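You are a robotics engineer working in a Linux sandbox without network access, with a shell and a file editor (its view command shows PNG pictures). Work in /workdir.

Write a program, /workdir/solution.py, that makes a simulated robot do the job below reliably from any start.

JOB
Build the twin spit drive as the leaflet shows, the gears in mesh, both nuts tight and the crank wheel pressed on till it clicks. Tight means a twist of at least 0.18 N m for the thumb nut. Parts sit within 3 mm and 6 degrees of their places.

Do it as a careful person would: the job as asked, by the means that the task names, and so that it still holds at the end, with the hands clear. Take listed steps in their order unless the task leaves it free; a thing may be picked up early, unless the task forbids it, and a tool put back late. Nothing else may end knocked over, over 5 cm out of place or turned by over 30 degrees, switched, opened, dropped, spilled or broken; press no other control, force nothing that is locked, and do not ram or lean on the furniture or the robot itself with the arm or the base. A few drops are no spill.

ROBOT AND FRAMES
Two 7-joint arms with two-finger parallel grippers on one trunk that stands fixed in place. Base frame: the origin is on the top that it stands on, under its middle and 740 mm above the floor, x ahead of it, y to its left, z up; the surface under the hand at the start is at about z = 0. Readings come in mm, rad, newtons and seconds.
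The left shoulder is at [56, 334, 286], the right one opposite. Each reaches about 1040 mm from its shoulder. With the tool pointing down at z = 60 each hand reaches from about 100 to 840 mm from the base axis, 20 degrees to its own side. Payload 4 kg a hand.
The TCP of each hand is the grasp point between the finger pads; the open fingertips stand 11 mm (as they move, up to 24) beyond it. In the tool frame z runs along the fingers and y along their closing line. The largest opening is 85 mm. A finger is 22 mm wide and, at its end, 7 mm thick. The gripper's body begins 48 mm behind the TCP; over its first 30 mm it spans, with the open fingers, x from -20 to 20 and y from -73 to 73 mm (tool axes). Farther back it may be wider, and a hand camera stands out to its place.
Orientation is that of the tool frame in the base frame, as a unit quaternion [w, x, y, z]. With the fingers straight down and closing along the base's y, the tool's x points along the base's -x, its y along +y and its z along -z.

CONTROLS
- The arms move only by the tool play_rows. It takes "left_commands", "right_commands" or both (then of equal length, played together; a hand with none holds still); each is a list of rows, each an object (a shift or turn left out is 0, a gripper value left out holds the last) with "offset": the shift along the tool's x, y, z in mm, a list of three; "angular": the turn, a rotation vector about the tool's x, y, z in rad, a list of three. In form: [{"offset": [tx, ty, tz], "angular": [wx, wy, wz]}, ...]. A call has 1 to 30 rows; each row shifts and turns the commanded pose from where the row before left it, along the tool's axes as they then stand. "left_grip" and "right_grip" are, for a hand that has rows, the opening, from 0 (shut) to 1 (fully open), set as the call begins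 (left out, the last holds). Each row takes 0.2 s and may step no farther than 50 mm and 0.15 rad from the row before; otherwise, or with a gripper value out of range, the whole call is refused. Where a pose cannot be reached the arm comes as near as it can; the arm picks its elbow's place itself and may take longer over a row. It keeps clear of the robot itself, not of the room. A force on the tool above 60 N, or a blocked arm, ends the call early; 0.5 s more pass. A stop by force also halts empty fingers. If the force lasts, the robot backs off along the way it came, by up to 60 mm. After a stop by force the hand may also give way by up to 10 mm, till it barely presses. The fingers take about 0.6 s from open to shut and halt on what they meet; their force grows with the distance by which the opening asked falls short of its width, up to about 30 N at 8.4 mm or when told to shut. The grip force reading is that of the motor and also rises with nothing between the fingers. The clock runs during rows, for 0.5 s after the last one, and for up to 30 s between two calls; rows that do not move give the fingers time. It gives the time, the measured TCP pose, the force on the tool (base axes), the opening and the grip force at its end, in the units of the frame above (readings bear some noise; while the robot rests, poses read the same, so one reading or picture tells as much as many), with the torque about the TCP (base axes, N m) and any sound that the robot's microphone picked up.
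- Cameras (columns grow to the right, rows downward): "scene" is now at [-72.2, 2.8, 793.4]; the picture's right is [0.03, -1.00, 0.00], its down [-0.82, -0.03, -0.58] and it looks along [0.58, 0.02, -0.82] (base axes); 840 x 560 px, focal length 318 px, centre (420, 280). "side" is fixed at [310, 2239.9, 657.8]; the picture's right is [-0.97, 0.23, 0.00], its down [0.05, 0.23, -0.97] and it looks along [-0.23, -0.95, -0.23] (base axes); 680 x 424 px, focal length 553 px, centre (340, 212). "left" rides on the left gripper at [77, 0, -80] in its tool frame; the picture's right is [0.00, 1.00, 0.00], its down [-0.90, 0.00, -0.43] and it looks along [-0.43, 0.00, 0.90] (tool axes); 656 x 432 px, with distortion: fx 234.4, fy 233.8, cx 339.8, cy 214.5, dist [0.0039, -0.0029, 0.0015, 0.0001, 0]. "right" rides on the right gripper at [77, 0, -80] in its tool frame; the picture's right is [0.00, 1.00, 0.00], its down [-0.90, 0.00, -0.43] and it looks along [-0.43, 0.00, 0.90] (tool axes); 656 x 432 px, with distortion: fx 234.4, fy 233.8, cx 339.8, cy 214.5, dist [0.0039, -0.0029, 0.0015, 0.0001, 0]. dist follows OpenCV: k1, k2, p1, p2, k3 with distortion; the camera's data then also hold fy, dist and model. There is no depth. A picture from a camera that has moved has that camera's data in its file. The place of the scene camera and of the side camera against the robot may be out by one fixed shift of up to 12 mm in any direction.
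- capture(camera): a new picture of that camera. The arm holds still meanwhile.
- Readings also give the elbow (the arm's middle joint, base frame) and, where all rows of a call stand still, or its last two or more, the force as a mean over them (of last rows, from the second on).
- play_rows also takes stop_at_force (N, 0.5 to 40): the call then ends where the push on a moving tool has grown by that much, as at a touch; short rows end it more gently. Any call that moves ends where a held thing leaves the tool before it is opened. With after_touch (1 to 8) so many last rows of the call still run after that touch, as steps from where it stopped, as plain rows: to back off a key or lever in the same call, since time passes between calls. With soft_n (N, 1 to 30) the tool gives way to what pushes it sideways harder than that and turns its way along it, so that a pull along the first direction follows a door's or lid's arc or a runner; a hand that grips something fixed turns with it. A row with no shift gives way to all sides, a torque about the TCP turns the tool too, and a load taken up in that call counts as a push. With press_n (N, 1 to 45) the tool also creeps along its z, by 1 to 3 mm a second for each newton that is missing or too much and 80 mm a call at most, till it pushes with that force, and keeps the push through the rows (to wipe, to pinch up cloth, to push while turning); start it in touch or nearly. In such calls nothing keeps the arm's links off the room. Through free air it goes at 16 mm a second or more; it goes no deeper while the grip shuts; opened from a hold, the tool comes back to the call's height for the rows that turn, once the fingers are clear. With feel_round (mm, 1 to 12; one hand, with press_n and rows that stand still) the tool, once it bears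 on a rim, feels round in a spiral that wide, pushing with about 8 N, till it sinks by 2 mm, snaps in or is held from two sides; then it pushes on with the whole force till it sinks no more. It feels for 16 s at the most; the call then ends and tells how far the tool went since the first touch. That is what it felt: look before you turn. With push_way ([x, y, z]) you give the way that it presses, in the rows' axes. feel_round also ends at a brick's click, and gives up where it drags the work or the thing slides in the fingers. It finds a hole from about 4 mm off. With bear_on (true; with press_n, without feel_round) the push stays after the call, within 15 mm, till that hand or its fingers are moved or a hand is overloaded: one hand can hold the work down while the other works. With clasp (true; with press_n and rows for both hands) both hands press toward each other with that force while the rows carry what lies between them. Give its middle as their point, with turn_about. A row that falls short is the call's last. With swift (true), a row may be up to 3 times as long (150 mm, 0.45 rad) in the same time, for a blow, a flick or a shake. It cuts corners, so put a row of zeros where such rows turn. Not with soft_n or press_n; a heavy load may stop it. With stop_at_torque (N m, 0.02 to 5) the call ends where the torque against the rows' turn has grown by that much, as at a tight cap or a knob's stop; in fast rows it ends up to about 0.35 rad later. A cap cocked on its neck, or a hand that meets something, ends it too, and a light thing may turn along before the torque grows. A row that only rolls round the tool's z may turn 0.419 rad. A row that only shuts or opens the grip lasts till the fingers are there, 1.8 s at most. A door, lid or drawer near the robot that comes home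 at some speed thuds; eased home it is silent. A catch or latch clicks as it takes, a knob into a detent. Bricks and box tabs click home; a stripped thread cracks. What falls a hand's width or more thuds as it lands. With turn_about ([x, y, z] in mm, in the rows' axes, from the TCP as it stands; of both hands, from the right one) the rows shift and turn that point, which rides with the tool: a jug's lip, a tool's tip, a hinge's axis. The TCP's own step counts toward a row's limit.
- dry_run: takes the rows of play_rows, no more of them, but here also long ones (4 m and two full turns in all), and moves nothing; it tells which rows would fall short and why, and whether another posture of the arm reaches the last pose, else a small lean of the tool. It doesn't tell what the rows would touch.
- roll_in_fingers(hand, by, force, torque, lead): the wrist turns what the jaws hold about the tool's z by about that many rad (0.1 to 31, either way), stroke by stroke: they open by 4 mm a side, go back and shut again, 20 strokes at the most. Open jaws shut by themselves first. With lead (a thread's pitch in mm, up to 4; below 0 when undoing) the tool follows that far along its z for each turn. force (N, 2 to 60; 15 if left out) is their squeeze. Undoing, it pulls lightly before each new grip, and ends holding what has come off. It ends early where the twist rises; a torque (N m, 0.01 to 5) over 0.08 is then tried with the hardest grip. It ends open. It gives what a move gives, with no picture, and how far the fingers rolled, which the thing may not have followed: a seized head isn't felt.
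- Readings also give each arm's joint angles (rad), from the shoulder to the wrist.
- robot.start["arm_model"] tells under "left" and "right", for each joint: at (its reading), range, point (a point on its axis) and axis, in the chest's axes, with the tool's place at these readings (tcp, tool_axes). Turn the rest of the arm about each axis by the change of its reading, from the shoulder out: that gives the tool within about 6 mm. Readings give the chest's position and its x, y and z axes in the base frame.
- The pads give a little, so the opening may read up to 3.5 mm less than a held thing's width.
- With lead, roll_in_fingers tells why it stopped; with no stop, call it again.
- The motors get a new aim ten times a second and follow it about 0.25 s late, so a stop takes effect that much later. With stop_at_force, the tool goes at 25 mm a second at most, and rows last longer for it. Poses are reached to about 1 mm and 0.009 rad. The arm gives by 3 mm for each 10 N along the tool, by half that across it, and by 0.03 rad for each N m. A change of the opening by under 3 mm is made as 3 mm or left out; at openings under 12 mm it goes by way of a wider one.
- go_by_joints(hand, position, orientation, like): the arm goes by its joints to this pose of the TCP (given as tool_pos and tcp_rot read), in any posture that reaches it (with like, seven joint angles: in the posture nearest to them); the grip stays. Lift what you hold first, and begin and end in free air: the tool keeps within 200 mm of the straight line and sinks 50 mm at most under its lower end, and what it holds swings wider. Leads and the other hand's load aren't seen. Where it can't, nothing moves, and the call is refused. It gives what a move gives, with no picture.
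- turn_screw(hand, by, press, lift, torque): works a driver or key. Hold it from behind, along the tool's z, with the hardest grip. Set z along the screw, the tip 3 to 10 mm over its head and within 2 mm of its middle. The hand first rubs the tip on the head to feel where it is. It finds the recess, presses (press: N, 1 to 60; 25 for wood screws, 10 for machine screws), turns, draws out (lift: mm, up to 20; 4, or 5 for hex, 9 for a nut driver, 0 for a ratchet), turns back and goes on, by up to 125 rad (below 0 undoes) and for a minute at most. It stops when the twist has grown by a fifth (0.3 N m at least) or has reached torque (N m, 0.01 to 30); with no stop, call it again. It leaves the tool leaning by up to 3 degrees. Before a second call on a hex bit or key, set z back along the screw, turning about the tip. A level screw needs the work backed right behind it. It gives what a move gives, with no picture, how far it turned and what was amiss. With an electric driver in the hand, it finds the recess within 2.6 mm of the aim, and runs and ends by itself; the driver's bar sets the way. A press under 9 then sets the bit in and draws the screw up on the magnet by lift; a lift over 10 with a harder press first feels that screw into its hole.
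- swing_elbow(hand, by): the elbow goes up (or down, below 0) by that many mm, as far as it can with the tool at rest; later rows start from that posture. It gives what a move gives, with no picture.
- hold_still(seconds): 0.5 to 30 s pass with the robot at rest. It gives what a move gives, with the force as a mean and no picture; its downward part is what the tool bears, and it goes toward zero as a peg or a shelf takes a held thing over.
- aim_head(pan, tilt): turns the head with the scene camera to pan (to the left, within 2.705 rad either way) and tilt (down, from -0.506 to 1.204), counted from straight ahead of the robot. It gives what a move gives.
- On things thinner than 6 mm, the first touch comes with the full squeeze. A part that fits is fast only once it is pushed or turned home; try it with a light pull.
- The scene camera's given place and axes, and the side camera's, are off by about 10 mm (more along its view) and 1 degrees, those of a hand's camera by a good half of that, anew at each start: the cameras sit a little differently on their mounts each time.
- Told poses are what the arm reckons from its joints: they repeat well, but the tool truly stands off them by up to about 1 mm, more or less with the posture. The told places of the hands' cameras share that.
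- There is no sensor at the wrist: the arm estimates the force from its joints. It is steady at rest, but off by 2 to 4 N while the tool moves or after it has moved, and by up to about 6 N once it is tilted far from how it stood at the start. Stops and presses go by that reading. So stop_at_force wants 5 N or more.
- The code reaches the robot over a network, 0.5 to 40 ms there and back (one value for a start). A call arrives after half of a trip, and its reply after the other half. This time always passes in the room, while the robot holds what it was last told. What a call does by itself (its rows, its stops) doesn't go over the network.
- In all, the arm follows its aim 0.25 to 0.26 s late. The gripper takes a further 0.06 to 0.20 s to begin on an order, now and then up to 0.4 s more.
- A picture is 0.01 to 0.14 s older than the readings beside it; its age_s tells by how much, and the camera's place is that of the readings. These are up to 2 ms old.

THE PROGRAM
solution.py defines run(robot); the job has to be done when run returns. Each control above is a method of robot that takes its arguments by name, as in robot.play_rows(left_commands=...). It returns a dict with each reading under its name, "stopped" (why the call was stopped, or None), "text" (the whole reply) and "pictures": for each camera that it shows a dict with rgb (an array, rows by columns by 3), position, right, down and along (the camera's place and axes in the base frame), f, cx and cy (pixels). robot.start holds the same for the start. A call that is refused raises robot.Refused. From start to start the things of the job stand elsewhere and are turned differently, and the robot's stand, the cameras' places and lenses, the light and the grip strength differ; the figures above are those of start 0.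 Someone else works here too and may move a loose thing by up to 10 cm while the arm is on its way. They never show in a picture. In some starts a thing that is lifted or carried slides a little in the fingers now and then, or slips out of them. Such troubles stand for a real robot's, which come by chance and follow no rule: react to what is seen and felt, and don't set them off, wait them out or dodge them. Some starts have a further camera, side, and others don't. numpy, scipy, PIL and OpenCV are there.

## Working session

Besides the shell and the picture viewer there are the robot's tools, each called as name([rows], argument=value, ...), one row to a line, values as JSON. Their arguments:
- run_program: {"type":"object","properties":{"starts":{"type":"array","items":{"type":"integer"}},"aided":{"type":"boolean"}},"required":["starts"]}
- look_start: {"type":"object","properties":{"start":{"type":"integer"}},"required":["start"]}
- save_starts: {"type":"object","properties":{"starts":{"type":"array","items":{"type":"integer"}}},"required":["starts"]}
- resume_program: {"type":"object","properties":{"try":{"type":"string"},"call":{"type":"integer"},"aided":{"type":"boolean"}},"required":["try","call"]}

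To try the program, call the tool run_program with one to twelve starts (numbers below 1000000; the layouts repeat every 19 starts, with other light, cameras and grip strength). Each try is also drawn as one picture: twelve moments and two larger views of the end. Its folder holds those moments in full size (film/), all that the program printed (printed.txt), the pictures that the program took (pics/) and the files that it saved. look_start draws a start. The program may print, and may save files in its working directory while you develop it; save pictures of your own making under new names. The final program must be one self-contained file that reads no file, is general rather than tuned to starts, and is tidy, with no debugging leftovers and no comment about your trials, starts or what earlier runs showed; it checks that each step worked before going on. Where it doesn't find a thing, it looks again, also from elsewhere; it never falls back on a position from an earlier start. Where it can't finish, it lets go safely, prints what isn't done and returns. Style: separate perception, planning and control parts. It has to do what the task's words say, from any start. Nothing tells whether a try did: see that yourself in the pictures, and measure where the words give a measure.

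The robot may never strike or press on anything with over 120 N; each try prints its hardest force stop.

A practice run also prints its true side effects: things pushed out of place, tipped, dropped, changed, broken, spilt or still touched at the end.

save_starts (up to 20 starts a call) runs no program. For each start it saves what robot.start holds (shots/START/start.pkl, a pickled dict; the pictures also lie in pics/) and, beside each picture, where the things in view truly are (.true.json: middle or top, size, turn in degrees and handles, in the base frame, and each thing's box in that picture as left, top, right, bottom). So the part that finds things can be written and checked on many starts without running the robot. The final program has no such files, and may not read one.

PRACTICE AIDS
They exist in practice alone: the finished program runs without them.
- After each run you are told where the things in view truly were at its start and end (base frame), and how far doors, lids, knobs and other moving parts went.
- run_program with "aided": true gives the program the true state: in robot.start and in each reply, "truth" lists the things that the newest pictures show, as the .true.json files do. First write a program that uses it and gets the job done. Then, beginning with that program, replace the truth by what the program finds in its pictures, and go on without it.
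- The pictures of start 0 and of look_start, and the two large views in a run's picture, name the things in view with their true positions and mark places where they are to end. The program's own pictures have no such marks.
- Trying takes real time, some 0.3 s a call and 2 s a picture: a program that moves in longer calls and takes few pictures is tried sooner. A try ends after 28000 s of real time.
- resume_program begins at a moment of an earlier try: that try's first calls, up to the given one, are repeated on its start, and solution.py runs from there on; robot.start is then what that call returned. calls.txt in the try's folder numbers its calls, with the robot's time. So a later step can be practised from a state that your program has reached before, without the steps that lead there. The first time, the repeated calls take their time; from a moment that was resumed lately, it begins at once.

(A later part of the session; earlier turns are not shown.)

```bash
cd /workdir; cat src/23_overview.py src/30_table.py
```

```text
# ======================================================================================
# Perception: the lay of the table, and the hand cameras' true places
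# ======================================================================================

class TopMap:
    """A grid on a level plane, onto which pictures are laid."""

    def __init__(self, low, high, cell, z):
        self.cell = cell
        xs, ys = (np.arange(a, b, cell) for a, b in zip(low, high))
        self.points = np.stack(np.meshgrid(xs, ys, [z], indexing="ij"), -1)[:, :, 0].astype(float)

    def within(self, points):
        """1 for each cell inside the outline of the points."""
        cells = np.round((points - self.points[0, 0])[:, 1::-1] / self.cell).astype(np.int32)
        return cv2.fillConvexPoly(np.zeros(self.points.shape[:2], np.uint8), cv2.convexHull(cells), 1)

    def blend(self, views, paint):
        """The mean of paint(view) over the views, trusting the nearer ones more; 0 where none looks."""
        total, trust = np.zeros(self.points.shape[:2], np.float32), 1e-3
        for view in views:
            pixels = view.project(self.points)
            weight = sample(view.clear, pixels, cv2.INTER_NEAREST) * (400 / norm(self.points - view.pose.p)) ** 3
            total, trust = total + weight * sample(paint(view), pixels), trust + weight
        return (total / trust).astype(np.float32)

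    def rectangles(self, inside, outside, size, count):
        """The best places of a rectangle by the mean of one map within it and of another just round it."""
        reach = int(np.hypot(*size) / 2 / self.cell) + 8
        offsets = np.stack(np.meshgrid(*[np.arange(-reach, reach + 1) * self.cell] * 2, indexing="ij"), -1)
        yaws, scores = np.radians(np.arange(0, 180, 4)), []
        for yaw in yaws:
            beyond = (np.abs(offsets @ turn(Z * yaw)[:2, :2]) - np.array(size) / 2).max(-1)
            parts = zip((inside, outside), (beyond < 0, (beyond > 0) & (beyond < 22)), (0.7, 0.3))
            scores.append(sum(cv2.filter2D(layer, -1, (share * mask / mask.sum()).astype(np.float32),
                                           borderType=cv2.BORDER_CONSTANT) for layer, mask, share in parts))
        best, turned, found = np.max(scores, 0), np.argmax(scores, 0), []
        for _ in range(count):
            at = np.unravel_index(best.argmax(), best.shape)
            found.append((Pose(self.points[at] * [1, 1, 0], turn(Z * yaws[turned[at]])), float(best[at])))
            best[norm(self.points - self.points[at]) < 200] = -1
        return found


def table_map(z):
    return TopMap((-250, -850), (1150, 850), 5, z)


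def spot_plate(views):
    """The rough place of the green plate, up to half a turn, or None."""
    grid = table_map(13)
    green, wood, white = (grid.blend(views, lambda v: v.colours[name]) for name in ("green", "wood", "white"))
    pose, score = grid.rectangles(green - wood, wood - green - white, (289, 104), 1)[0]
    return pose if score > 0.45 else None


def spot_boards(views):
    """The rough places of the blue boards, up to half a turn."""
    grid = table_map(9)
    blue, wood = (grid.blend(views, lambda v: v.colours[name]) for name in ("blue", "wood"))
    return [pose for pose, score in grid.rectangles(blue - wood, wood - blue, (266, 190), 2) if score > 0.3]


def spot_leaflet(views, plate):
    """The leaflet's place by where paper shows and where it ends, or None."""
    across, up = (a.ravel() for a in np.meshgrid(np.linspace(-0.07, 1.07, 25), np.linspace(-0.12, 1.0, 15)))
    corner, right, _, top = LEAFLET_SHEET
    points = corner + across[:, None] * (right - corner) + up[:, None] * (top - corner)
    on_sheet = (across > 0) & (across < 1) & (up > 0)
    points[:, 2] = np.abs(points[:, 2]) * (up > 0)
    layers = []
    for view in views:
        c = view.colours
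        paper = cv2.GaussianBlur(c["white"] - np.maximum(c["wood"], c["blue"]), (0, 0), 2) * view.clear
        layers.append((view, np.minimum(paper, 0.5 * np.abs(paper)).astype(np.float32)))

    def score(places):
        x, y, yaw = (a[:, None] for a in places.T)
        flat = np.stack([x + np.cos(yaw) * points[:, 0] - np.sin(yaw) * points[:, 1],
                         y + np.sin(yaw) * points[:, 0] + np.cos(yaw) * points[:, 1], 0 * x + points[:, 2]], -1)
        values = sum(sample(paper, view.project(flat)) * min(1, 600 / norm(view.pose.p - plate.p)) ** 2
                     for view, paper in layers)
        return values[:, on_sheet].sum(1) - 0.5 * values[:, ~on_sheet].sum(1)

    bearing, far, skew = (a.ravel() for a in np.meshgrid(
        np.radians(np.arange(0, 360, 8)), np.arange(180, 480, 40), np.radians(np.arange(-60, 61, 12))))
    places = np.column_stack([(plate.p + far[:, None] * heading(bearing))[:, :2], bearing - np.pi / 2 + skew])
    steps = np.stack(np.meshgrid(*[[-1, 0, 1]] * 3), -1).reshape(-1, 3)
    for size in (20, 20, 10, 10, 5, 5, 2.5, 2.5):
        best = places[np.argsort(-score(places))[:4]]
        places = np.unique((best[:, None] + steps * [size, size, size / 200]).reshape(-1, 3), axis=0)
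    scores = score(places)
    x, y, yaw = places[scores.argmax()]
    return Pose([x, y, 0], turn(Z * yaw)) if scores.max() > 0.2 * on_sheet.sum() else None


def better_half_turn(views, shape, pose, give, **more):
    return max((fit_shape(views, shape, pose.spun(a), give, **more) for a in (0, np.pi)), key=lambda fit: fit[1])


def read_board(views, pose):
    """Which board lies near a rough place, and how, by its outline and its pegs."""
    pose = min(spot_boards(views) + [pose.shifted(60 * Z)], key=lambda spot: norm(spot.p - pose.p)).at_height(0)
    fits = []
    for kind in BOARD_PARTS:
        outline, pegs = Shape(kind.shape.prisms[0]), Shape(*kind.shape.prisms[2:7])
        placed_at, _ = fit_shape([v.tinted("blue") for v in views], outline, pose, [20, 20, 0, 0, 0, 0.2], (14, 8, 4))
        placed_at, _ = fit_shape(views, outline, placed_at, [2, 2, 0, 0, 0, 0.02], (3, 2))
        for way in (placed_at, placed_at.spun(np.pi)):
            fits.append((agreement([match_edges(v, pegs, way, 2) for v in views], way, 1.5), Thing(kind, way)))
    return max(fits, key=lambda fit: fit[0])[1]


def calibrate(views, plate):
    """Finds how a hand's camera truly sits from its views of the bare plate and of its own open fingers.
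    Returns the plate's pose and how well the views bear it out."""
    lens, spread = views[0].lens, np.array([30, 30, 0.2, 10, 10, 15, 0.02, 0.02, 0.02])
    lens.calibrated, lens.error = False, np.zeros(6)
    bare = [v.without_fingers() for v in views]
    stages = [([v.tinted("green") for v in views], PLATE_OUTLINE, [v.tinted("black") for v in bare], (28, 18, 12, 7, 4)),
              (views, PLATE.shape, bare, (3, 2, 2, 2))]
    for plate_views, shape, pad_views, reaches in stages:
        if shape is PLATE.shape:
            lens.calibrated = True
            plate, _ = better_half_turn(views, shape, plate, [1, 1, 0, 0, 0, 0.01], reaches=(3, 2))
        for reach in reaches:
            matches = [match_edges(v, shape, plate, reach) for v in plate_views]
            pads = [match_edges(twin, pad_edges(v.opening, not lens.calibrated), v.tool, reach)
                    for v, twin in zip(views, pad_views)]

            def misses(x):
                moved = plate.shifted([x[0], x[1], 0]).spun(x[2])
                return np.concatenate([m.misses(moved, m.view.told.nudged(x[3:])) for m in matches]
                                      + [m.misses(m.view.tool, m.view.told.nudged(x[3:])) for m in pads])

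            weights = np.concatenate([m.weights for m in matches + pads])
            x = descend(misses, np.r_[0, 0, 0, lens.error], weights, 0.5 * reach, lambda x: x / spread)
            plate, lens.error = plate.shifted([x[0], x[1], 0]).spun(x[2]), x[3:]
    return plate, min(agreement(matches, plate), agreement(pads[:1], views[0].tool))


# ======================================================================================
# Perception: finding and following the loose parts
# ======================================================================================

CLUTTER_TOP = 70.0      # nothing loose on the table but the leaflet stands higher
LIKELY = 0.17           # the least likeness at which a part counts as seen


class Heights:
    """How high the things on the table stand, for each square millimetre. Away from them, clutter is assumed."""
    CORNER, SIZE = np.array([-400, -1000]), (1700, 2000)

    def __init__(self, things, leaflet, work_area):
        self.top, self.grown = np.full(self.SIZE, LEAFLET_SHEET[2, 2], np.float32), {}
        if leaflet is None:
            return
        self.top[:] = CLUTTER_TOP
        steps = [leaflet(box_corners(front - [10, 10, 0], [220, 106, front[2] + 10]))
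                 for front in np.linspace(LEAFLET_SHEET[0], LEAFLET_SHEET[3], 28)]
        solids = [work_area * [1, 1, 0]] + steps + [solid for thing in things for solid in thing.solids]
        for corners in sorted(solids, key=lambda c: c[:, 2].max()):
            outline = np.round((corners[:, :2] - self.CORNER)[:, ::-1] * 16).astype(np.int32)
            cv2.fillConvexPoly(self.top, cv2.convexHull(outline), float(corners[:, 2].max()), shift=4)

    def under(self, points, margin):
        """The greatest height within a margin round each point."""
        if margin not in self.grown:
            disc = cv2.getStructuringElement(cv2.MORPH_ELLIPSE, (2 * margin + 1,) * 2)
            self.grown[margin] = cv2.dilate(self.top, disc)
        cells = np.clip(np.round(points[..., :2] - self.CORNER).astype(int), 0, np.array(self.SIZE) - 1)
        return self.grown[margin][cells[..., 0], cells[..., 1]]

    def room(self, points, margin):
        """How far each set of points stays above the things."""
        return (points[..., 2] - self.under(points, margin)).min(-1)


def leans(*tilts):
    """Rotations that tip the z axis by these many degrees to all sides."""
    return [turn(heading(side) * np.radians(tilt)) for tilt in tilts
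            for side in np.linspace(0, 2 * np.pi, 1 + int(25 * np.sin(np.radians(tilt))), endpoint=False)]


def grid_points(xs, ys, zs):
    return np.stack(np.meshgrid(xs, ys, zs), -1).reshape(-1, 3).astype(float)


def rough_poses(views, tints, kind, poses, shifts):
    """Each pose with the shift at which a part's broad edges and its colour suit the views best; the best first."""
    found, shape = [], kind.rough if kind is CRANK else kind.shape
    for pose in poses:
        middle, score = pose(kind.body), np.zeros(len(shifts))
        for view, tint in zip(views, tints):
            _, pixels, _, normals = drawn_edges(view, shape, pose)
            pixels, (nx, ny) = pixels[::1 + len(pixels) // 90], normals[::1 + len(pixels) // 90].T
            moves = (view.project(middle + shifts) - view.project(middle))[:, None]
            weights = np.column_stack([nx * nx - 0.5 * ny * ny, 3 * nx * ny, ny * ny - 0.5 * nx * nx])
            score += np.einsum("spc,pc", sample(view.grain, pixels + moves), weights) / max(len(pixels), 30)
            inner = view.project(pose(0.85 * kind.rough.corners[::3] + 0.15 * kind.body))
            score += 0.5 * sample(tint, inner + moves).mean(1)
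        found.append((score.max(), pose.shifted(shifts[score.argmax()])))
    return [pose for _, pose in sorted(found, key=lambda entry: -entry[0])]


def best_spin(views, kind, pose):
    """The turn about its own axis at which a part's teeth or its knob suit the views best."""
    spins = np.arange(0, kind.period, min(kind.period / 6, 0.15)) if kind.period and kind is not BRIDGE else [0.0]
    return max((pose.spun(wrap(spin, kind.period or 1)) for spin in spins),
               key=lambda p: agreement([match_edges(v, kind.shape, p, 3) for v in views], p, 2.0))


def likeness(views, tints, thing):
    """How well the views bear a part out: the agreement of its edges times how its colours fill its outline."""
    inner, outer = [], []
    for view, tint in zip(views, tints):
        body, near, far = (view.cover(thing.solids, round(mm * view.scale(thing.centre))) & view.clear for mm in (0, 2, 6))
        inner.append(tint[body > 0])
        outer.append(tint[far > near])
    inner, outer = (np.concatenate(values).sum() / max(sum(map(len, values)), 1) for values in (inner, outer))
    return agreement([match_edges(v, thing.kind.shape, thing.pose, 2) for v in views], thing.pose) * max(inner - outer, 0)


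class Table:
    """What is known to stand on the table."""

    def __init__(self):
        self.plate, self.leaflet, self.boards, self.parts = None, None, [], []

    @property
    def things(self):
        return [self.plate] * (self.plate is not None) + self.boards + self.parts

    def loose(self, kind):
        return [part for part in self.parts if part.kind is kind and not part.fitted]

    def missing(self, kind):
        return kind.count - sum(part.kind is kind for part in self.parts)

    def heights(self, without=None):
        area = [thing.corners[::4] + 100 * heading(a) for thing in self.things for a in np.arange(8) * np.pi / 4]
        return Heights([thing for thing in self.things if thing is not without], self.leaflet,
                       np.concatenate(area + [np.zeros((0, 3))]))

    def floors(self, kind, centre, ignore=None):
        """The heights of the level faces that a part near there may rest on."""
        tops = [0.0]
        for thing in self.things:
            for prism in thing.kind.shape.solids if thing is not ignore and thing.pose.tilt < 0.05 else ():
                top = thing.pose(Z * prism.high)[2]
                if prism.radii.max() > 15 and prism.distance(thing.pose.local([*centre[:2], top])) < kind.radius:
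                    tops.append(top)
        return [top for top in sorted(tops) if not any(0 < other - top < 2.5 for other in tops)]

    def tint(self, view, kind, ignore=None):
        """How much each pixel looks like that kind of part, rather than like what is known to be there."""
        colours = view.colours
        blue, green = (view.cover([t.solids[0] for t in things]) for things in (self.boards, [self.plate]))
        ground = np.where(blue, colours["blue"], np.where(green, colours["green"], colours["wood"]))
        suits = np.minimum(sum(share * colours[name] for name, share in kind.colours.items()), 1)
        if ignore is None:
            known = [solid for part in self.parts for solid in part.solids] + [self.leaflet(LEAFLET_SHEET)]
            suits = suits * (1 - view.cover(known, 1))
        return (suits * (1 - ground) * view.clear).astype(np.float32)

    def find(self, views, kind, area, tumbled=False):
        """Adds the missing parts of a kind that the views show within the outline of some points."""
        while self.missing(kind):
            tints = [self.tint(view, kind) for view in views]
            found = [self._identify(views, tints, kind, start, tumbled) for start in self._spot(views, tints, kind, area)]
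            before = len(self.parts)
            for score, part in sorted(found, key=lambda entry: -entry[0]):
                if score > LIKELY and self.missing(kind) and all(o.distance(part.centre) > 4 for o in self.parts):
                    self.parts.append(part)
            if len(self.parts) == before:
                return

    def _spot(self, views, tints, kind, area):
        """Rough poses of patches with a part's colours and size."""
        paint = dict(zip(views, tints)).get
        grid = TopMap(area.min(0)[:2], area.max(0)[:2], 4 if kind is BRIDGE else 2, 0)
        ground = Heights(self.things, self.leaflet, area).under(grid.points, 0)
        grid.points[..., 2] = cv2.GaussianBlur(ground, (0, 0), 5) + (20 if kind is BRIDGE else kind.body[2])
        layer = grid.blend(views, paint) * grid.within(area)
        if kind is BRIDGE:
            return [pose for pose, _ in grid.rectangles(layer, -layer, (276, 42), 1)]
        reach = 1.2 * kind.radius + 8
        away = norm(np.stack(np.meshgrid(*[np.arange(-(reach // 2), reach // 2 + 1) * 2] * 2), -1))
        disc, ring = away < 0.85 * kind.radius, (away > reach - 5) & (away < reach)
        scores, found = cv2.filter2D(layer, -1, (disc / disc.sum() - 0.6 * ring / ring.sum()).astype(np.float32)), []
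        while len(found) <= self.missing(kind) and scores.max() > 0.15:
            found.append(Pose(grid.points[np.unravel_index(scores.argmax(), scores.shape)]))
            scores[norm((grid.points - found[-1].p)[..., :2]) < kind.radius + 6] = 0
        return found

    def _identify(self, views, tints, kind, start, tumbled):
        """The part of that kind that suits the views best near a rough pose, with its likeness."""
        views, tints = zip(*[(v, t) for v, t in zip(views, tints) if v.shows(start.p)] or zip(views, tints))
        shifts = grid_points(*[np.arange(-10, 11, 2)] * 2, self.floors(kind, start.p) + [20] * (kind is BRIDGE))
        spins = np.arange(3) * kind.period / 3 if kind.teeth else (-0.03, 0, 0.03) if kind is BRIDGE else (0,)
        if kind is BRIDGE:
            tiers = [leans(0), [turn(start.R[:, i] * a) for i, tilts in enumerate(((0.2, 0.4), (0.05, 0.1, 0.16)))
                                for tilt in tilts for a in (tilt, -tilt)]]
        elif kind.reversible:
            tiers = [leans(0), leans(90)] + [leans(20, 40, 60, 75)] * tumbled
        else:
            tiers = [leans(0), leans(11, 22, 34, 46)] + [leans(60, 75, 90, 105, 120, 135, 150, 180)] * tumbled
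        best = (-1.0, None)
        for rank, turns in enumerate(tiers):
            poses = [Pose(start.p - R @ kind.body, R @ start.R).spun(spin) for R in turns for spin in spins]
            poses = [pose.raised(-pose(kind.shape.corners)[:, 2].min()) for pose in poses]
            for pose in rough_poses(views, tints, kind, poses, shifts)[:3 if rank else 1]:
                if kind is CRANK:
                    pose = best_spin(views, kind, fit_shape(views, kind.rough, pose, [2, 2, 1, 0.1, 0.1, 0], (3, 2))[0])
                part = Thing(kind, fit_shape(views, kind.shape, pose, [2, 2, 1, 0.1, 0.1, 0.1])[0])
                score = likeness(views, tints, part) * (1 if part.pose.tilt < 0.1 else 0.88)
                best = max(best, (score, part), key=lambda entry: entry[0])
            if best[0] > 0.42:
                break
        best[1].pose = self._at_rest(views, best[1])
        return best

    def _at_rest(self, views, part):
        """A part's pose, fitted again as it has to lie: on a level face, and upright or on its side if nearly so."""
        kind, pose, centre = part.kind, part.pose, part.centre
        posed = [axis for axis in (Z, -Z, unit(pose.axis * [1, 1, 0])) if axis @ pose.axis > np.cos(2 / kind.radius ** 0.95)]
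        if posed:
            R = turn_onto(pose.axis, posed[0]) @ pose.R
            pose = Pose(centre - R @ kind.body, R)
        lowest = pose(kind.shape.corners)[:, 2].min()
        drop = min((floor - lowest for floor in self.floors(kind, centre, part)), key=abs)
        rests, tilt = abs(drop) < 3.5, 0.0 if posed else 0.05
        return fit_shape(views, kind.shape, pose.raised(drop * rests), [2, 2, 0 if rests else 1.5, tilt, tilt, 0.1],
                         about=Pose(centre))[0]

    def follow(self, view, part):
        """Fits a known part to a new view. Returns whether it is still there."""
        tint = self.tint(view, part.kind, ignore=part)
        start = rough_poses([view], [tint], part.kind, [part.pose], grid_points(*[np.arange(-4, 5, 1)] * 2, 0))[0]
        fresh = Thing(part.kind, start)
        if part.pose.tilt > 0.01:
            fresh.pose = fit_shape([view], part.kind.shape, start, [1, 1, 1, 0.04, 0.04, 0.1])[0]
        known, part.pose = part.pose, fresh.pose
        part.pose = self._at_rest([view], part)
        score = likeness([view], [tint], part)
        if score < LIKELY:
            part.pose = known
        return score

    def follow_plate(self, view, held=()):
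        """The plate's pose as this view shows it, and how well the view bears it out."""
        return fit_shape([view.behind(self.parts + list(held))], PLATE.shape, self.plate.pose, [1, 1, 0, 0, 0, 0.006], (4, 3, 2, 2))


def find_in_hand(view, kind, held):
    """Where a part sits in the fingers, starting from where it sat. Returns that with its agreement."""
    tool, tint = view.tool, np.minimum(sum(share * view.colours[name] for name, share in kind.colours.items()), 1)
    pivot = tool @ Pose([0, 0, fingertip(kind.width) - 6])
    slides = grid_points(np.arange(-8, 9, 1), 0, np.arange(-6, 13, 1)) @ tool.R.T
    swings = [pivot.nudged([0, 0, 0, 0, a, 0]) @ pivot.inverse() @ tool @ held for a in np.arange(-4, 5) * min(0.1, 4 / kind.radius)]
    fits = []
    for rank, start in enumerate([tool @ held] + rough_poses([view], [tint.astype(np.float32)], kind, swings, slides)[:2]):
        pose, _ = fit_shape([view], kind.shape, best_spin([view], kind, start) if kind.teeth else start,
                            [2, 2, 1.5, 0.05, 0.05, 0.1 * bool(kind.period)], (4, 3, 2, 2))
        fits.append((tool.inverse() @ pose, _ * (1 if rank == 0 else 0.9)))
    return max(fits, key=lambda fit: fit[1])
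```

```bash
cd /workdir; cat src/40_kinematics.py src/41_room.py src/42_plans.py src/50_rig.py
```

```text
# ======================================================================================
# Planning: the arms' postures, and the room that they need
# ======================================================================================

class ArmModel:
    """Forward and inverse kinematics of one arm, for many postures at once."""

    def __init__(self, model, chest):
        points = chest(np.array(model["point"] + [model["tcp"]]))
        axes = unit(np.array(model["axis"]) @ chest.R.T)
        tool = chest.R @ np.array(model["tool_axes"]).T
        for i, angle in enumerate(model["at"]):
            back = turn(-axes[i] * angle)
            points[i + 1:] = (points[i + 1:] - points[i]) @ back.T + points[i]
            axes[i + 1:] = axes[i + 1:] @ back.T
            tool = back @ tool
        self.points, self.axes, self.tool = points, axes, turn(turn_vector(tool))
        self.low, self.high = np.array(model["range"]).T
        self.signs = np.sign(axes[:, 1] + axes[:, 2])
        self.shoulder = np.array([*points[0, :2], points[1, 2]])
        self.upper, self.fore, self.hand = np.diff(points[[1, 3, 5, 7], 2])

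    def forward(self, q):
        """The joints' points with the TCP last, the joints' axes, and the tool's axes."""
        q = np.atleast_2d(q)
        R = np.broadcast_to(np.eye(3), (len(q), 3, 3))
        points, axes = [np.broadcast_to(self.points[0], (len(q), 3))], []
        for i in range(7):
            axes.append(R @ self.axes[i])
            R = R @ turn(q[:, i, None] * self.axes[i])
            points.append(points[-1] + R @ (self.points[i + 1] - self.points[i]))
        return np.stack(points, 1), np.stack(axes, 1), R @ self.tool

    def pose(self, q):
        points, _, R = self.forward(q)
        return Pose(points[0, 7], R[0])

    def settle(self, q, p, R, rounds=6):
        """The postures nearest to q that put the tool at p, R, and which of them do so within range."""
        q = np.array(q, float)
        for left in range(rounds, -1, -1):
            points, axes, tool = self.forward(q)
            error = np.concatenate([(p - points[:, 7]) / 300, turn_vector(R @ tool.transpose(0, 2, 1))], 1)
            if not left:
                return q, (norm(error) < 0.004) & (self.margin(q) > 0)
            J = np.concatenate([np.cross(axes, points[:, 7:] - points[:, :7]) / 300, axes], 2)
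            step = (J @ np.linalg.solve(J.transpose(0, 2, 1) @ J + 1e-4 * np.eye(6), error[..., None]))[..., 0]
            q += step / np.maximum(1, np.abs(step).max(1, keepdims=True) / 0.4)

    def margin(self, q):
        return np.minimum(q - self.low, self.high - q).min(-1)

    def postures(self, p, R, swivels):
        """All postures for the tool poses p, R with the elbow swung by the swivels from its highest place.
        Returns them with the number of the pose that each belongs to."""
        which = np.repeat(np.arange(len(p)), len(swivels))
        swivel = np.tile(swivels, len(p))[:, None]
        line = p[which] - self.hand * R[which][:, :, 2] - self.shoulder
        near = norm(line) < self.upper + self.fore - 2
        which, swivel, line = which[near], swivel[near], line[near]
        if not len(which):
            return np.zeros((0, 7)), which
        span, along = norm(line)[:, None], unit(line)
        foot = np.minimum((self.upper ** 2 - self.fore ** 2 + span ** 2) / (2 * span), self.upper - 0.1)
        side = unit(np.cross(Z, along))
        out = np.cos(swivel) * np.cross(along, side) + np.sin(swivel) * side
        elbow = foot * along + np.sqrt(self.upper ** 2 - foot ** 2) * out
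        upper, fore = unit(elbow), unit(line - elbow)
        hinge = unit(np.cross(upper, fore))
        bend = np.arccos(np.clip((upper * fore).sum(1), -1, 1))[:, None]
        shoulder = np.stack([np.cross(hinge, upper), hinge, upper], 2)
        wrist = np.stack([np.cross(hinge, fore), hinge, fore], 1) @ R[which] @ self.tool.T
        q = np.concatenate([np.concatenate([a, bend, b], 1)
                            for a in self._ball_angles(shoulder) for b in self._ball_angles(wrist)])
        q, which = wrap(q * self.signs), np.tile(which, 4)
        fit = self.margin(q) > -0.05
        if not fit.any():
            return np.zeros((0, 7)), which[fit]
        q, ok = self.settle(q[fit], p[which[fit]], R[which[fit]], 4)
        return q[ok], which[fit][ok]

    @staticmethod
    def _ball_angles(R):
        """Both sets of z-y-z angles of rotations."""
        first = np.arctan2(R[:, 1, 2], R[:, 0, 2])
        middle = np.arccos(np.clip(R[:, 2, 2], -1, 1))
        last = np.arctan2(R[:, 2, 1], -R[:, 2, 0])
        return np.stack([first, middle, last], 1), np.stack([first + np.pi, -middle, last + np.pi], 1)


def box_points(low, high, spacing):
    """Points on the faces of a box."""
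    ticks = [np.linspace(a, b, int(np.ceil((b - a) / spacing)) + 1) for a, b in zip(low, high)]
    grid = np.stack(np.meshgrid(*ticks), -1).reshape(-1, 3)
    return grid[((grid == grid.min(0)) | (grid == grid.max(0))).any(1)]


HAND_POINTS = np.concatenate([box_points(low, high, 14) for low, high in (
    ((-20, -64, -78), (20, 64, -50)), ((-38, -42, -160), (38, 42, -78)), ((-44, -44, -330), (44, 44, -160)),
    ((54, -23, -110), (100, 23, -68)), ((-63, -25, -137), (-36, 25, -88)), ((40, -48, -195), (88, 48, -135)))])
HAND_BALLS = np.array([[0, 0, -240, 56], [0, 0, -170, 56], [0, 0, -105, 62], [70, 0, -160, 50], [77, 0, -88, 38],
                       [0, 38, -40, 42], [0, -38, -40, 42], [0, 0, 5, 42]], float)
HEAD_POST = np.column_stack([np.linspace([-25, 0, 40], [-75, 0, 820], 12), np.full(12, 55)])


@functools.cache
def finger_points(opening):
    return np.concatenate([box_points(low, high, 3 if high[2] > -10 else 6) for low, high in finger_boxes(opening)])


def placed(points, p, R):
    """Points of the tool frame, for each of many tool poses."""
    return p[:, None] + points @ R.transpose(0, 2, 1)


def arm_balls(model, q):
    """Balls that cover an arm, as centres with the radius last: those of its base, its links and its hand."""
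    points, axes, R = model.forward(q)
    shoulder, elbow, wrist = (points[:, i] for i in (1, 3, 5))
    base = np.linspace(shoulder * [1, 1, 0], shoulder, 5, axis=1)[:, 1:]
    links = np.concatenate([np.linspace(shoulder, elbow, 9, axis=1)[:, 1:], np.linspace(elbow, wrist, 6, axis=1)[:, 1:]], 1)
    bulge = 16 * axes[:, [1] * 4 + [3] * 7 + [5] * 2]
    groups = ((base, 58), (np.concatenate([links + bulge, links - bulge], 1), 51),
              (placed(HAND_BALLS[:, :3], points[:, 7], R), HAND_BALLS[:, 3]))
    return [np.dstack([centres, np.broadcast_to(radii, centres.shape[:2])]) for centres, radii in groups]


def ball_gaps(balls, others):
    """The least gap between each set of balls and some balls that stand still."""
    gaps = (cdist(others[:, :3], balls[..., :3].reshape(-1, 3)) - others[:, 3:]).min(0)
    return (gaps.reshape(balls.shape[:2]) - balls[..., 3]).min(1)


class ArmSpace:
    """Where one arm may go while the other stands still."""
    SWIVELS = np.array([0, -0.4, 0.4, -0.9, 0.9])

    def __init__(self, model, joints, other_balls, heights, leaflet):
        self.model, self.joints, self.heights, self.leaflet = model, np.array(joints, float), heights, leaflet
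        self.fixed = np.concatenate([other_balls, HEAD_POST])

    def arm_room(self, q):
        """How far the arm stays from the leaflet, the table, the rest of the robot and itself."""
        base, links, hand = arm_balls(self.model, q)
        own = np.concatenate([base, links[:, 1:6:2]], 1)
        gaps = [ball_gaps(np.concatenate([links, hand], 1), self.fixed), links[..., 0].min(1) + 170,
                (norm(hand[:, :, None, :3] - own[:, None, :, :3]) - hand[..., 3:] - own[:, None, :, 3]).min((1, 2)),
                (links[..., 2] - links[..., 3]).min(1) - CLUTTER_TOP]
        if self.leaflet is None:
            outer = np.concatenate([links[:, 2:13], links[:, 15:]], 1)
            gaps.append((outer[..., 2] - outer[..., 3]).min(1) - LEAFLET_SHEET[2, 2])
        else:
            gaps.append((leaflet_distance(self.leaflet, links[..., :3]) - links[..., 3]).min(1))
        return np.min(gaps, 0)

    def travel_room(self, q, carried):
        """The room of the arm, and of the hand and what it carries above all that stands on the table."""
        points, _, R = self.model.forward(q)
        moved = placed(np.concatenate([HAND_POINTS[::3], carried]), points[:, 7], R)
        above = np.minimum(self.heights.room(moved, 22) - 8, moved[..., 2].min(1) - CLUTTER_TOP)
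        return np.minimum(self.arm_room(q), above)

    def strain(self, q):
        """How awkward postures are: near a limit, stretched out, low in the elbow or near other things."""
        room, margin = self.arm_room(q), self.model.margin(q)
        cost = (3 * ramp(margin, 0.4, 0.1) + 3 * ramp(np.abs(q[:, 3]), 0.7, 0.2) + 2 * ramp(np.abs(q[:, 5]), 0.4, 0.1)
                + 2 * ramp(room, 40, 8) + (700 - self.model.forward(q)[0][:, 3, 2]) / 250)
        return np.where((room > 8) & (margin > 0.06), cost, np.inf)

    def best_postures(self, p, R, rise):
        """For tool poses that are reached by a straight move from p + rise: the posture there, and its cost."""
        joints, costs = np.zeros((len(p), 7)), np.full(len(p), np.inf)
        q, which = self.model.postures(p, R, self.SWIVELS)
        if len(q):
            above, ok = self.model.settle(q, (p + rise)[which], R[which], 4)
            change = np.abs(above - self.joints)
            cost = np.maximum(self.strain(q), self.strain(above)) + 0.3 * change.max(1) + 0.15 * change[:, :6].sum(1)
            cost[~ok | (np.abs(above - q).max(1) > 0.9)] = np.inf
            for i in np.argsort(-cost):
                joints[which[i]], costs[which[i]] = above[i], cost[i]
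        return joints, costs

    def route(self, goal, carried, seed=0):
        """Postures that lead to the goal by straight moves of the joints, or None."""
        ends = np.array([self.joints, goal])
        slack = min(0.0, self.travel_room(ends, carried).min() - 1)
        if not seed and self._passable(*ends, carried, slack):
            return [goal]
        points, _, R = self.model.forward(ends)
        nodes, chance = [ends], np.random.default_rng(seed)
        for lift in (0, 40, 100, 180, 260):
            raised, _ = self.model.settle(ends, points[:, 7] + lift * Z, R)
            nodes.append(np.linspace(*raised, 5)[(lift == 0):5 - (lift == 0)])
        nodes.append(np.concatenate(nodes)[chance.integers(0, 25, 250)] + chance.normal(0, 0.45, (250, 7)))
        nodes = np.concatenate(nodes)
        usable = (self.model.margin(nodes) > 0.08) & (self.travel_room(nodes, carried) > slack)
        usable[:2] = True
        nodes = nodes[usable][:110]
        lengths = np.abs(nodes[:, None] - nodes).max(2) + 0.1 * norm(nodes[:, None] - nodes) + 0.3
        lengths[0, 1] = lengths[1, 0] = 0
        checked = set()
        for _ in range(600):
            before = dijkstra(lengths, indices=1, return_predecessors=True)[1]
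            path = [0]
            while path[-1] not in (1, -9999):
                path.append(before[path[-1]])
            if path[-1] != 1:
                return None
            for a, b in itertools.pairwise(path):
                if (a, b) not in checked and not self._passable(nodes[a], nodes[b], carried, slack):
                    lengths[a, b] = lengths[b, a] = 0
                    break
                checked.add((a, b))
            else:
                return list(nodes[path[1:]])
        return None

    def _passable(self, a, b, carried, slack):
        q = np.linspace(a, b, int(norm(b - a) / 0.07) + 3)
        tcp = self.model.forward(q)[0][:, 7]
        strays = norm(tcp - np.linspace(tcp[0], tcp[-1], len(q))).max() > 160
        sinks = tcp[:, 2].min() < tcp[[0, -1], 2].min() - 35
        return not strays and not sinks and self.travel_room(q, carried).min() > slack


# ======================================================================================
# Planning: grips, places and views
# ======================================================================================

SPINS = np.linspace(0, 2 * np.pi, 24, endpoint=False)
PITCHES = np.radians([0, 12, -12, 24, -24, 36, -36, 45, -45, 55, 65])
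CARRY_HEIGHT = 88.0


@dataclass
class Approach:
    """A tool pose, and the place and posture from which a straight move leads to it."""
    hand: str
    tool: Pose
    hover: Pose
    joints: np.ndarray
    opening: float
    cost: float


@functools.cache
def grips(kind):
    """The ways to hold a kind of part, each as the tool's pose in the part's frame before any spin, with a cost."""
    found = []
    for pitch, (rank, level), side in itertools.product(PITCHES, enumerate(kind.grip_levels), (-6, 0, 4)):
        if abs(pitch) < (0.3, 0.0, 0.7)[np.sign(side) + 1]:
            continue
        R = pointing_down(0.0, pitch)
        crossing = level + (11 + side) * abs(np.sin(pitch))
        tool = Pose(Z * crossing - R @ [side * np.sign(pitch), 0, fingertip(kind.width)], R)
        contact = min(kind.grip_top - max(crossing, 0), (11 - side) / max(abs(np.sin(pitch)), 1e-6))
        near = tool(np.concatenate([HAND_POINTS, finger_points(round(kind.width + 8))]))
        if contact > 5.5 and kind.shape.distance(near).min() > 1.0:
            found.append((tool, 3 * abs(pitch) + 0.4 * rank + 1.5 * ramp(contact, 11, 5)))
    return found


def stacked(poses):
    return np.array([pose.p for pose in poses]), np.array([pose.R for pose in poses])


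class Planner:
    """Chooses hands, grips and views for the table as it is known. One arm works while the other rests."""

    def __init__(self, models, table, joints):
        """joints(hand) gives an arm's present posture."""
        self.models, self.table, self.joints, self.rests = models, table, joints, {}

    def space(self, hand, heights, other_joints=None):
        other = HANDS[1 - HANDS.index(hand)]
        balls = arm_balls(self.models[other], self.rest(other) if other_joints is None else other_joints)
        return ArmSpace(self.models[hand], self.joints(hand), np.concatenate(balls, 1)[0], heights, self.table.leaflet)

    def rest(self, hand):
        """A posture high up and out to the arm's own side."""
        if hand not in self.rests:
            model = self.models[hand]
            place = np.array([330, 560 * np.sign(model.shoulder[1]), 370])
            space = ArmSpace(model, self.joints(hand), np.zeros((0, 4)), None, None)
            p, R = stacked([Pose(place, pointing_down(yaw)) for yaw in SPINS])
            joints, costs = space.best_postures(p, R, 0 * p)
            self.rests[hand] = joints[costs.argmin()]
        return self.rests[hand]

    def route(self, hand, goal, carried, seed=0, without=None):
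        other = HANDS[1 - HANDS.index(hand)]
        return self.space(hand, self.table.heights(without), self.joints(other)).route(goal, carried, seed)

    def _rate(self, hand, heights, tools, width, openings, lowest):
        """Approaches for tool poses at which the fingers work at that width and open wider on the way.
        lowest: the height of the lowest point of the fingers or of their load at each pose."""
        p, R = stacked(tools)
        ways = unit(Z - R[:, :, 1] * R[:, 2, 1:2])
        costs, chosen = np.full(len(p), np.inf), np.zeros(len(p))
        level = np.flatnonzero(ways[:, 2] > 0.88)
        for extra, opening in zip((0.0, 1.2), openings):
            cost = np.full(len(p), np.inf)
            cost[level] = extra + self._finger_cost(heights, p[level], R[level], ways[level], width, opening)
            costs, chosen = np.minimum(costs, cost), np.where(cost < costs, opening, chosen)
        fit = np.flatnonzero(np.isfinite(costs))
        rise = ways * (np.maximum(CARRY_HEIGHT - lowest, 35) / ways[:, 2].clip(0.5))[:, None]
        for share in (0, 0.5, 1):
            fit = fit[heights.room(placed(HAND_POINTS, p[fit] + share * rise[fit], R[fit]), 10) > 4]
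        joints, strain = self.space(hand, heights).best_postures(p[fit], R[fit], rise[fit])
        approaches = [None] * len(p)
        for i, q, more in zip(fit, joints, strain):
            if np.isfinite(more):
                approaches[i] = Approach(hand, tools[i], tools[i].shifted(rise[i]), q, chosen[i], costs[i] + more)
        return approaches

    @staticmethod
    def _finger_cost(heights, p, R, ways, width, opening):
        points = np.concatenate([finger_points(round(w)) for w in (width, opening)])
        points = placed(points[points[:, 2] > -30], p, R)
        sweeps = (0,) if ways[:, 2].min(initial=1) > 0.999 else (0, 12, 28)
        tight, near, wide = (np.min([heights.room(points + s * ways[:, None], margin) for s in sweeps], 0)
                             for margin in (1, 3, 6))
        return np.where(tight > 1.2, 3.0 * (near < 1.2) + 1.0 * (wide < 1.2), np.inf)

    def _setdowns(self, hand, heights, kind, held, seats):
        """Approaches that bring a part, held in each of several ways, to each of the seats."""
        tools = [seat @ hold.inverse() for hold in held for seat in seats]
        lowest = np.tile([seat.p[2] - 4 for seat in seats], len(held))
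        found = self._rate(hand, heights, tools, kind.width, (kind.width + 12, kind.width + 7), lowest)
        return [min(filter(None, found[i:i + len(seats)]), key=lambda a: a.cost, default=None)
                for i in range(0, len(found), len(seats))]

    def place(self, hand, thing, held, seats):
        return self._setdowns(hand, self.table.heights(thing), thing.kind, [held], seats)[0]

    def pick(self, thing, seats, hands=HANDS, straight=False):
        """The best grip on a part from which it can be set on one of the seats, or None.
        straight: the tool has to lie along the part's axis."""
        kind, heights, best = thing.kind, self.table.heights(thing), None
        faces = [thing.pose] + [thing.pose @ kind.flip] * (kind.reversible and thing.pose.tilt > 1.0)
        spins = (0, np.pi) if kind is BRIDGE else SPINS
        for hand in hands:
            for steepest, flattest in ((0.0, -1.0), (0.45, 0.0), (np.pi, 0.45))[:1 if straight else 3]:
                options = [(tool, cost) for tool, cost in grips(kind)
                           if flattest < np.arccos(np.clip(-tool.R[2, 2], -1, 1)) <= steepest + 1e-6]
                if not options or (best and best.cost < min(cost for _, cost in options)):
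                    continue
                setdowns = self._setdowns(hand, heights, kind, [tool.inverse() for tool, _ in options], seats)
                tries = [(face.spun(spin) @ tool, cost + setdown.cost) for (tool, cost), setdown in zip(options, setdowns)
                         if setdown for face in faces for spin in spins]
                tries = [(tool, cost) for tool, cost in tries if tool.R[2, 2] < -0.35]
                if not tries:
                    continue
                lowest = np.full(len(tries), thing.corners[:, 2].min())
                found = self._rate(hand, heights, [tool for tool, _ in tries], kind.width,
                                   (kind.width + 18, kind.width + 10), lowest)
                for approach, (tool, cost) in zip(found, tries):
                    if approach:
                        approach.cost += cost + 1.5 * np.arccos(min(1.0, -tool.R[2, 2])) + 4 * abs(tool.R[2, 1])
                        best = approach if best is None or approach.cost < best.cost else best
        return best

    def touch(self, hands, tools, opening):
        """The best of several tool poses for working with empty fingers at that opening, or None."""
        heights = self.table.heights()
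        lowest = np.array([tool.p[2] - 45 for tool in tools])
        found = [a for hand in hands for a in self._rate(hand, heights, tools, opening, (opening,), lowest)]
        return min(filter(None, found), key=lambda a: a.cost, default=None)

    def look(self, cameras, points, distances, used=()):
        """Where one of the hands' cameras sees most of the points, from another side than the used places.
        cameras: a view by each of those hands."""
        heights, centre, best = self.table.heights(), (points.min(0) + points.max(0)) / 2, None
        tools, costs = [], []
        for yaw, pitch, aside, far in itertools.product(
                SPINS[::2], (0, 0.3, -0.3, -0.6, 0.6), (0, -0.4, 0.4), distances):
            R = pointing_down(yaw, pitch)
            aim = R @ unit([-0.1, aside, 1])
            tools.append(Pose(centre - far * aim - R @ CAMERA_MOUNT.p, R))
            alike = [ramp(norm(aim - unit(centre - eye)), 0.55, 0.15) for eye in used]
            costs.append(4 * (1 + aim[2]) + 0.5 * abs(pitch) + 2.5 * np.log(far / distances[0]) + 4 * sum(alike))
        p, R = stacked(tools)
        hand_points = placed(np.concatenate([HAND_POINTS[::3], finger_points(85)[::9]]), p, R)
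        free = np.flatnonzero((heights.room(hand_points, 22) > 20) & (hand_points[..., 2].min(1) > CARRY_HEIGHT))
        for hand, camera in cameras.items():
            cost = np.array([costs[i] + 12 * (1 - camera.would_show(tools[i], points).mean()) for i in free])
            order = np.argsort(cost)[:200]
            chosen = free[order]
            joints, strain = self.space(hand, heights).best_postures(p[chosen], R[chosen], 0 * p[chosen])
            for i, q, total in zip(chosen, joints, cost[order] + strain):
                if np.isfinite(total) and (best is None or total < best.cost):
                    best = Approach(hand, tools[i], tools[i], q, 85.0, total)
        return best


# ======================================================================================
# Control: the robot's motions
# ======================================================================================

class Mishap(Exception):
    """Something went otherwise than planned; the step may be tried again."""


class Rig:
    """The robot's controls, with its latest readings."""

    def __init__(self, robot):
        self.robot, self.readings = robot, dict(robot.start)
        chest = Pose(robot.start["chest position"], np.transpose(robot.start["chest axes"]))
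        self.models = {hand: ArmModel(robot.start["arm_model"][hand], chest) for hand in HANDS}
        self.lenses = {camera: Lens() for camera in robot.start["pictures"]}
        self.first_views = {camera: self._view(camera, picture) for camera, picture in robot.start["pictures"].items()}

    def call(self, control, **arguments):
        try:
            reply = getattr(self.robot, control)(**arguments)
        except self.robot.Refused as refusal:
            raise Mishap(f"{control} was refused: {refusal}") from refusal
        self.readings.update(reply)
        return reply

    def tool(self, hand):
        w, x, y, z = self.readings[f"{hand}_tcp_rot"]
        return Pose(self.readings[f"{hand}_tool_pos"], Rotation.from_quat([x, y, z, w]).as_matrix())

    def joints(self, hand):
        return np.array(self.readings[f"{hand}_joint angles"])

    def opening(self, hand):
        return self.readings[f"{hand}_grip_width"]

    def force(self, hand):
        return np.array(self.readings[f"{hand}_force"])

    def _view(self, camera, picture):
        return View(picture, self.lenses[camera], self.opening(camera) if camera in HANDS else None)

    def look(self, camera):
        return self._view(camera, self.call("capture", camera=camera)["pictures"][camera])

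    def swing(self, hand, joints, tool=None):
        """Goes to a posture by the joints; tool is the exact pose wanted there."""
        tool = tool or self.models[hand].pose(joints)
        x, y, z, w = Rotation.from_matrix(tool.R).as_quat().tolist()
        reply = self.call("go_by_joints", hand=hand, position=tool.p.tolist(), orientation=[w, x, y, z], like=joints.tolist())
        if reply["stopped"]:
            raise Mishap(f"the {hand} arm was stopped on its way: {reply['stopped']}")

    def glide(self, hand, *stops, step=25.0, opening=None, **options):
        """Moves the tool in straight lines through the stops. Returns the last reply."""
        path = [self.tool(hand)]
        for stop in stops:
            distance, angle = path[-1].gap(stop)
            count = int(max(distance / step, angle / 0.12)) + 1
            path += [path[-1].towards(stop, (k + 1) / count) for k in range(count)]
        steps = [a.inverse() @ b for a, b in itertools.pairwise(path)]
        rows = [{"offset": s.p.tolist(), "angular": turn_vector(s.R).tolist()} for s in steps]
        rows += [{}] * (not options or not rows)
        if opening is not None:
            options[f"{hand}_grip"] = float(np.clip(opening / FULL_OPENING, 0, 1))
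        for first in range(0, len(rows), 30):
            reply = self.call("play_rows", **{f"{hand}_commands": rows[first:first + 30]}, **options)
            if reply["stopped"]:
                break
        return reply

    def grip(self, hand, opening):
        return self.glide(hand, opening=opening)
```

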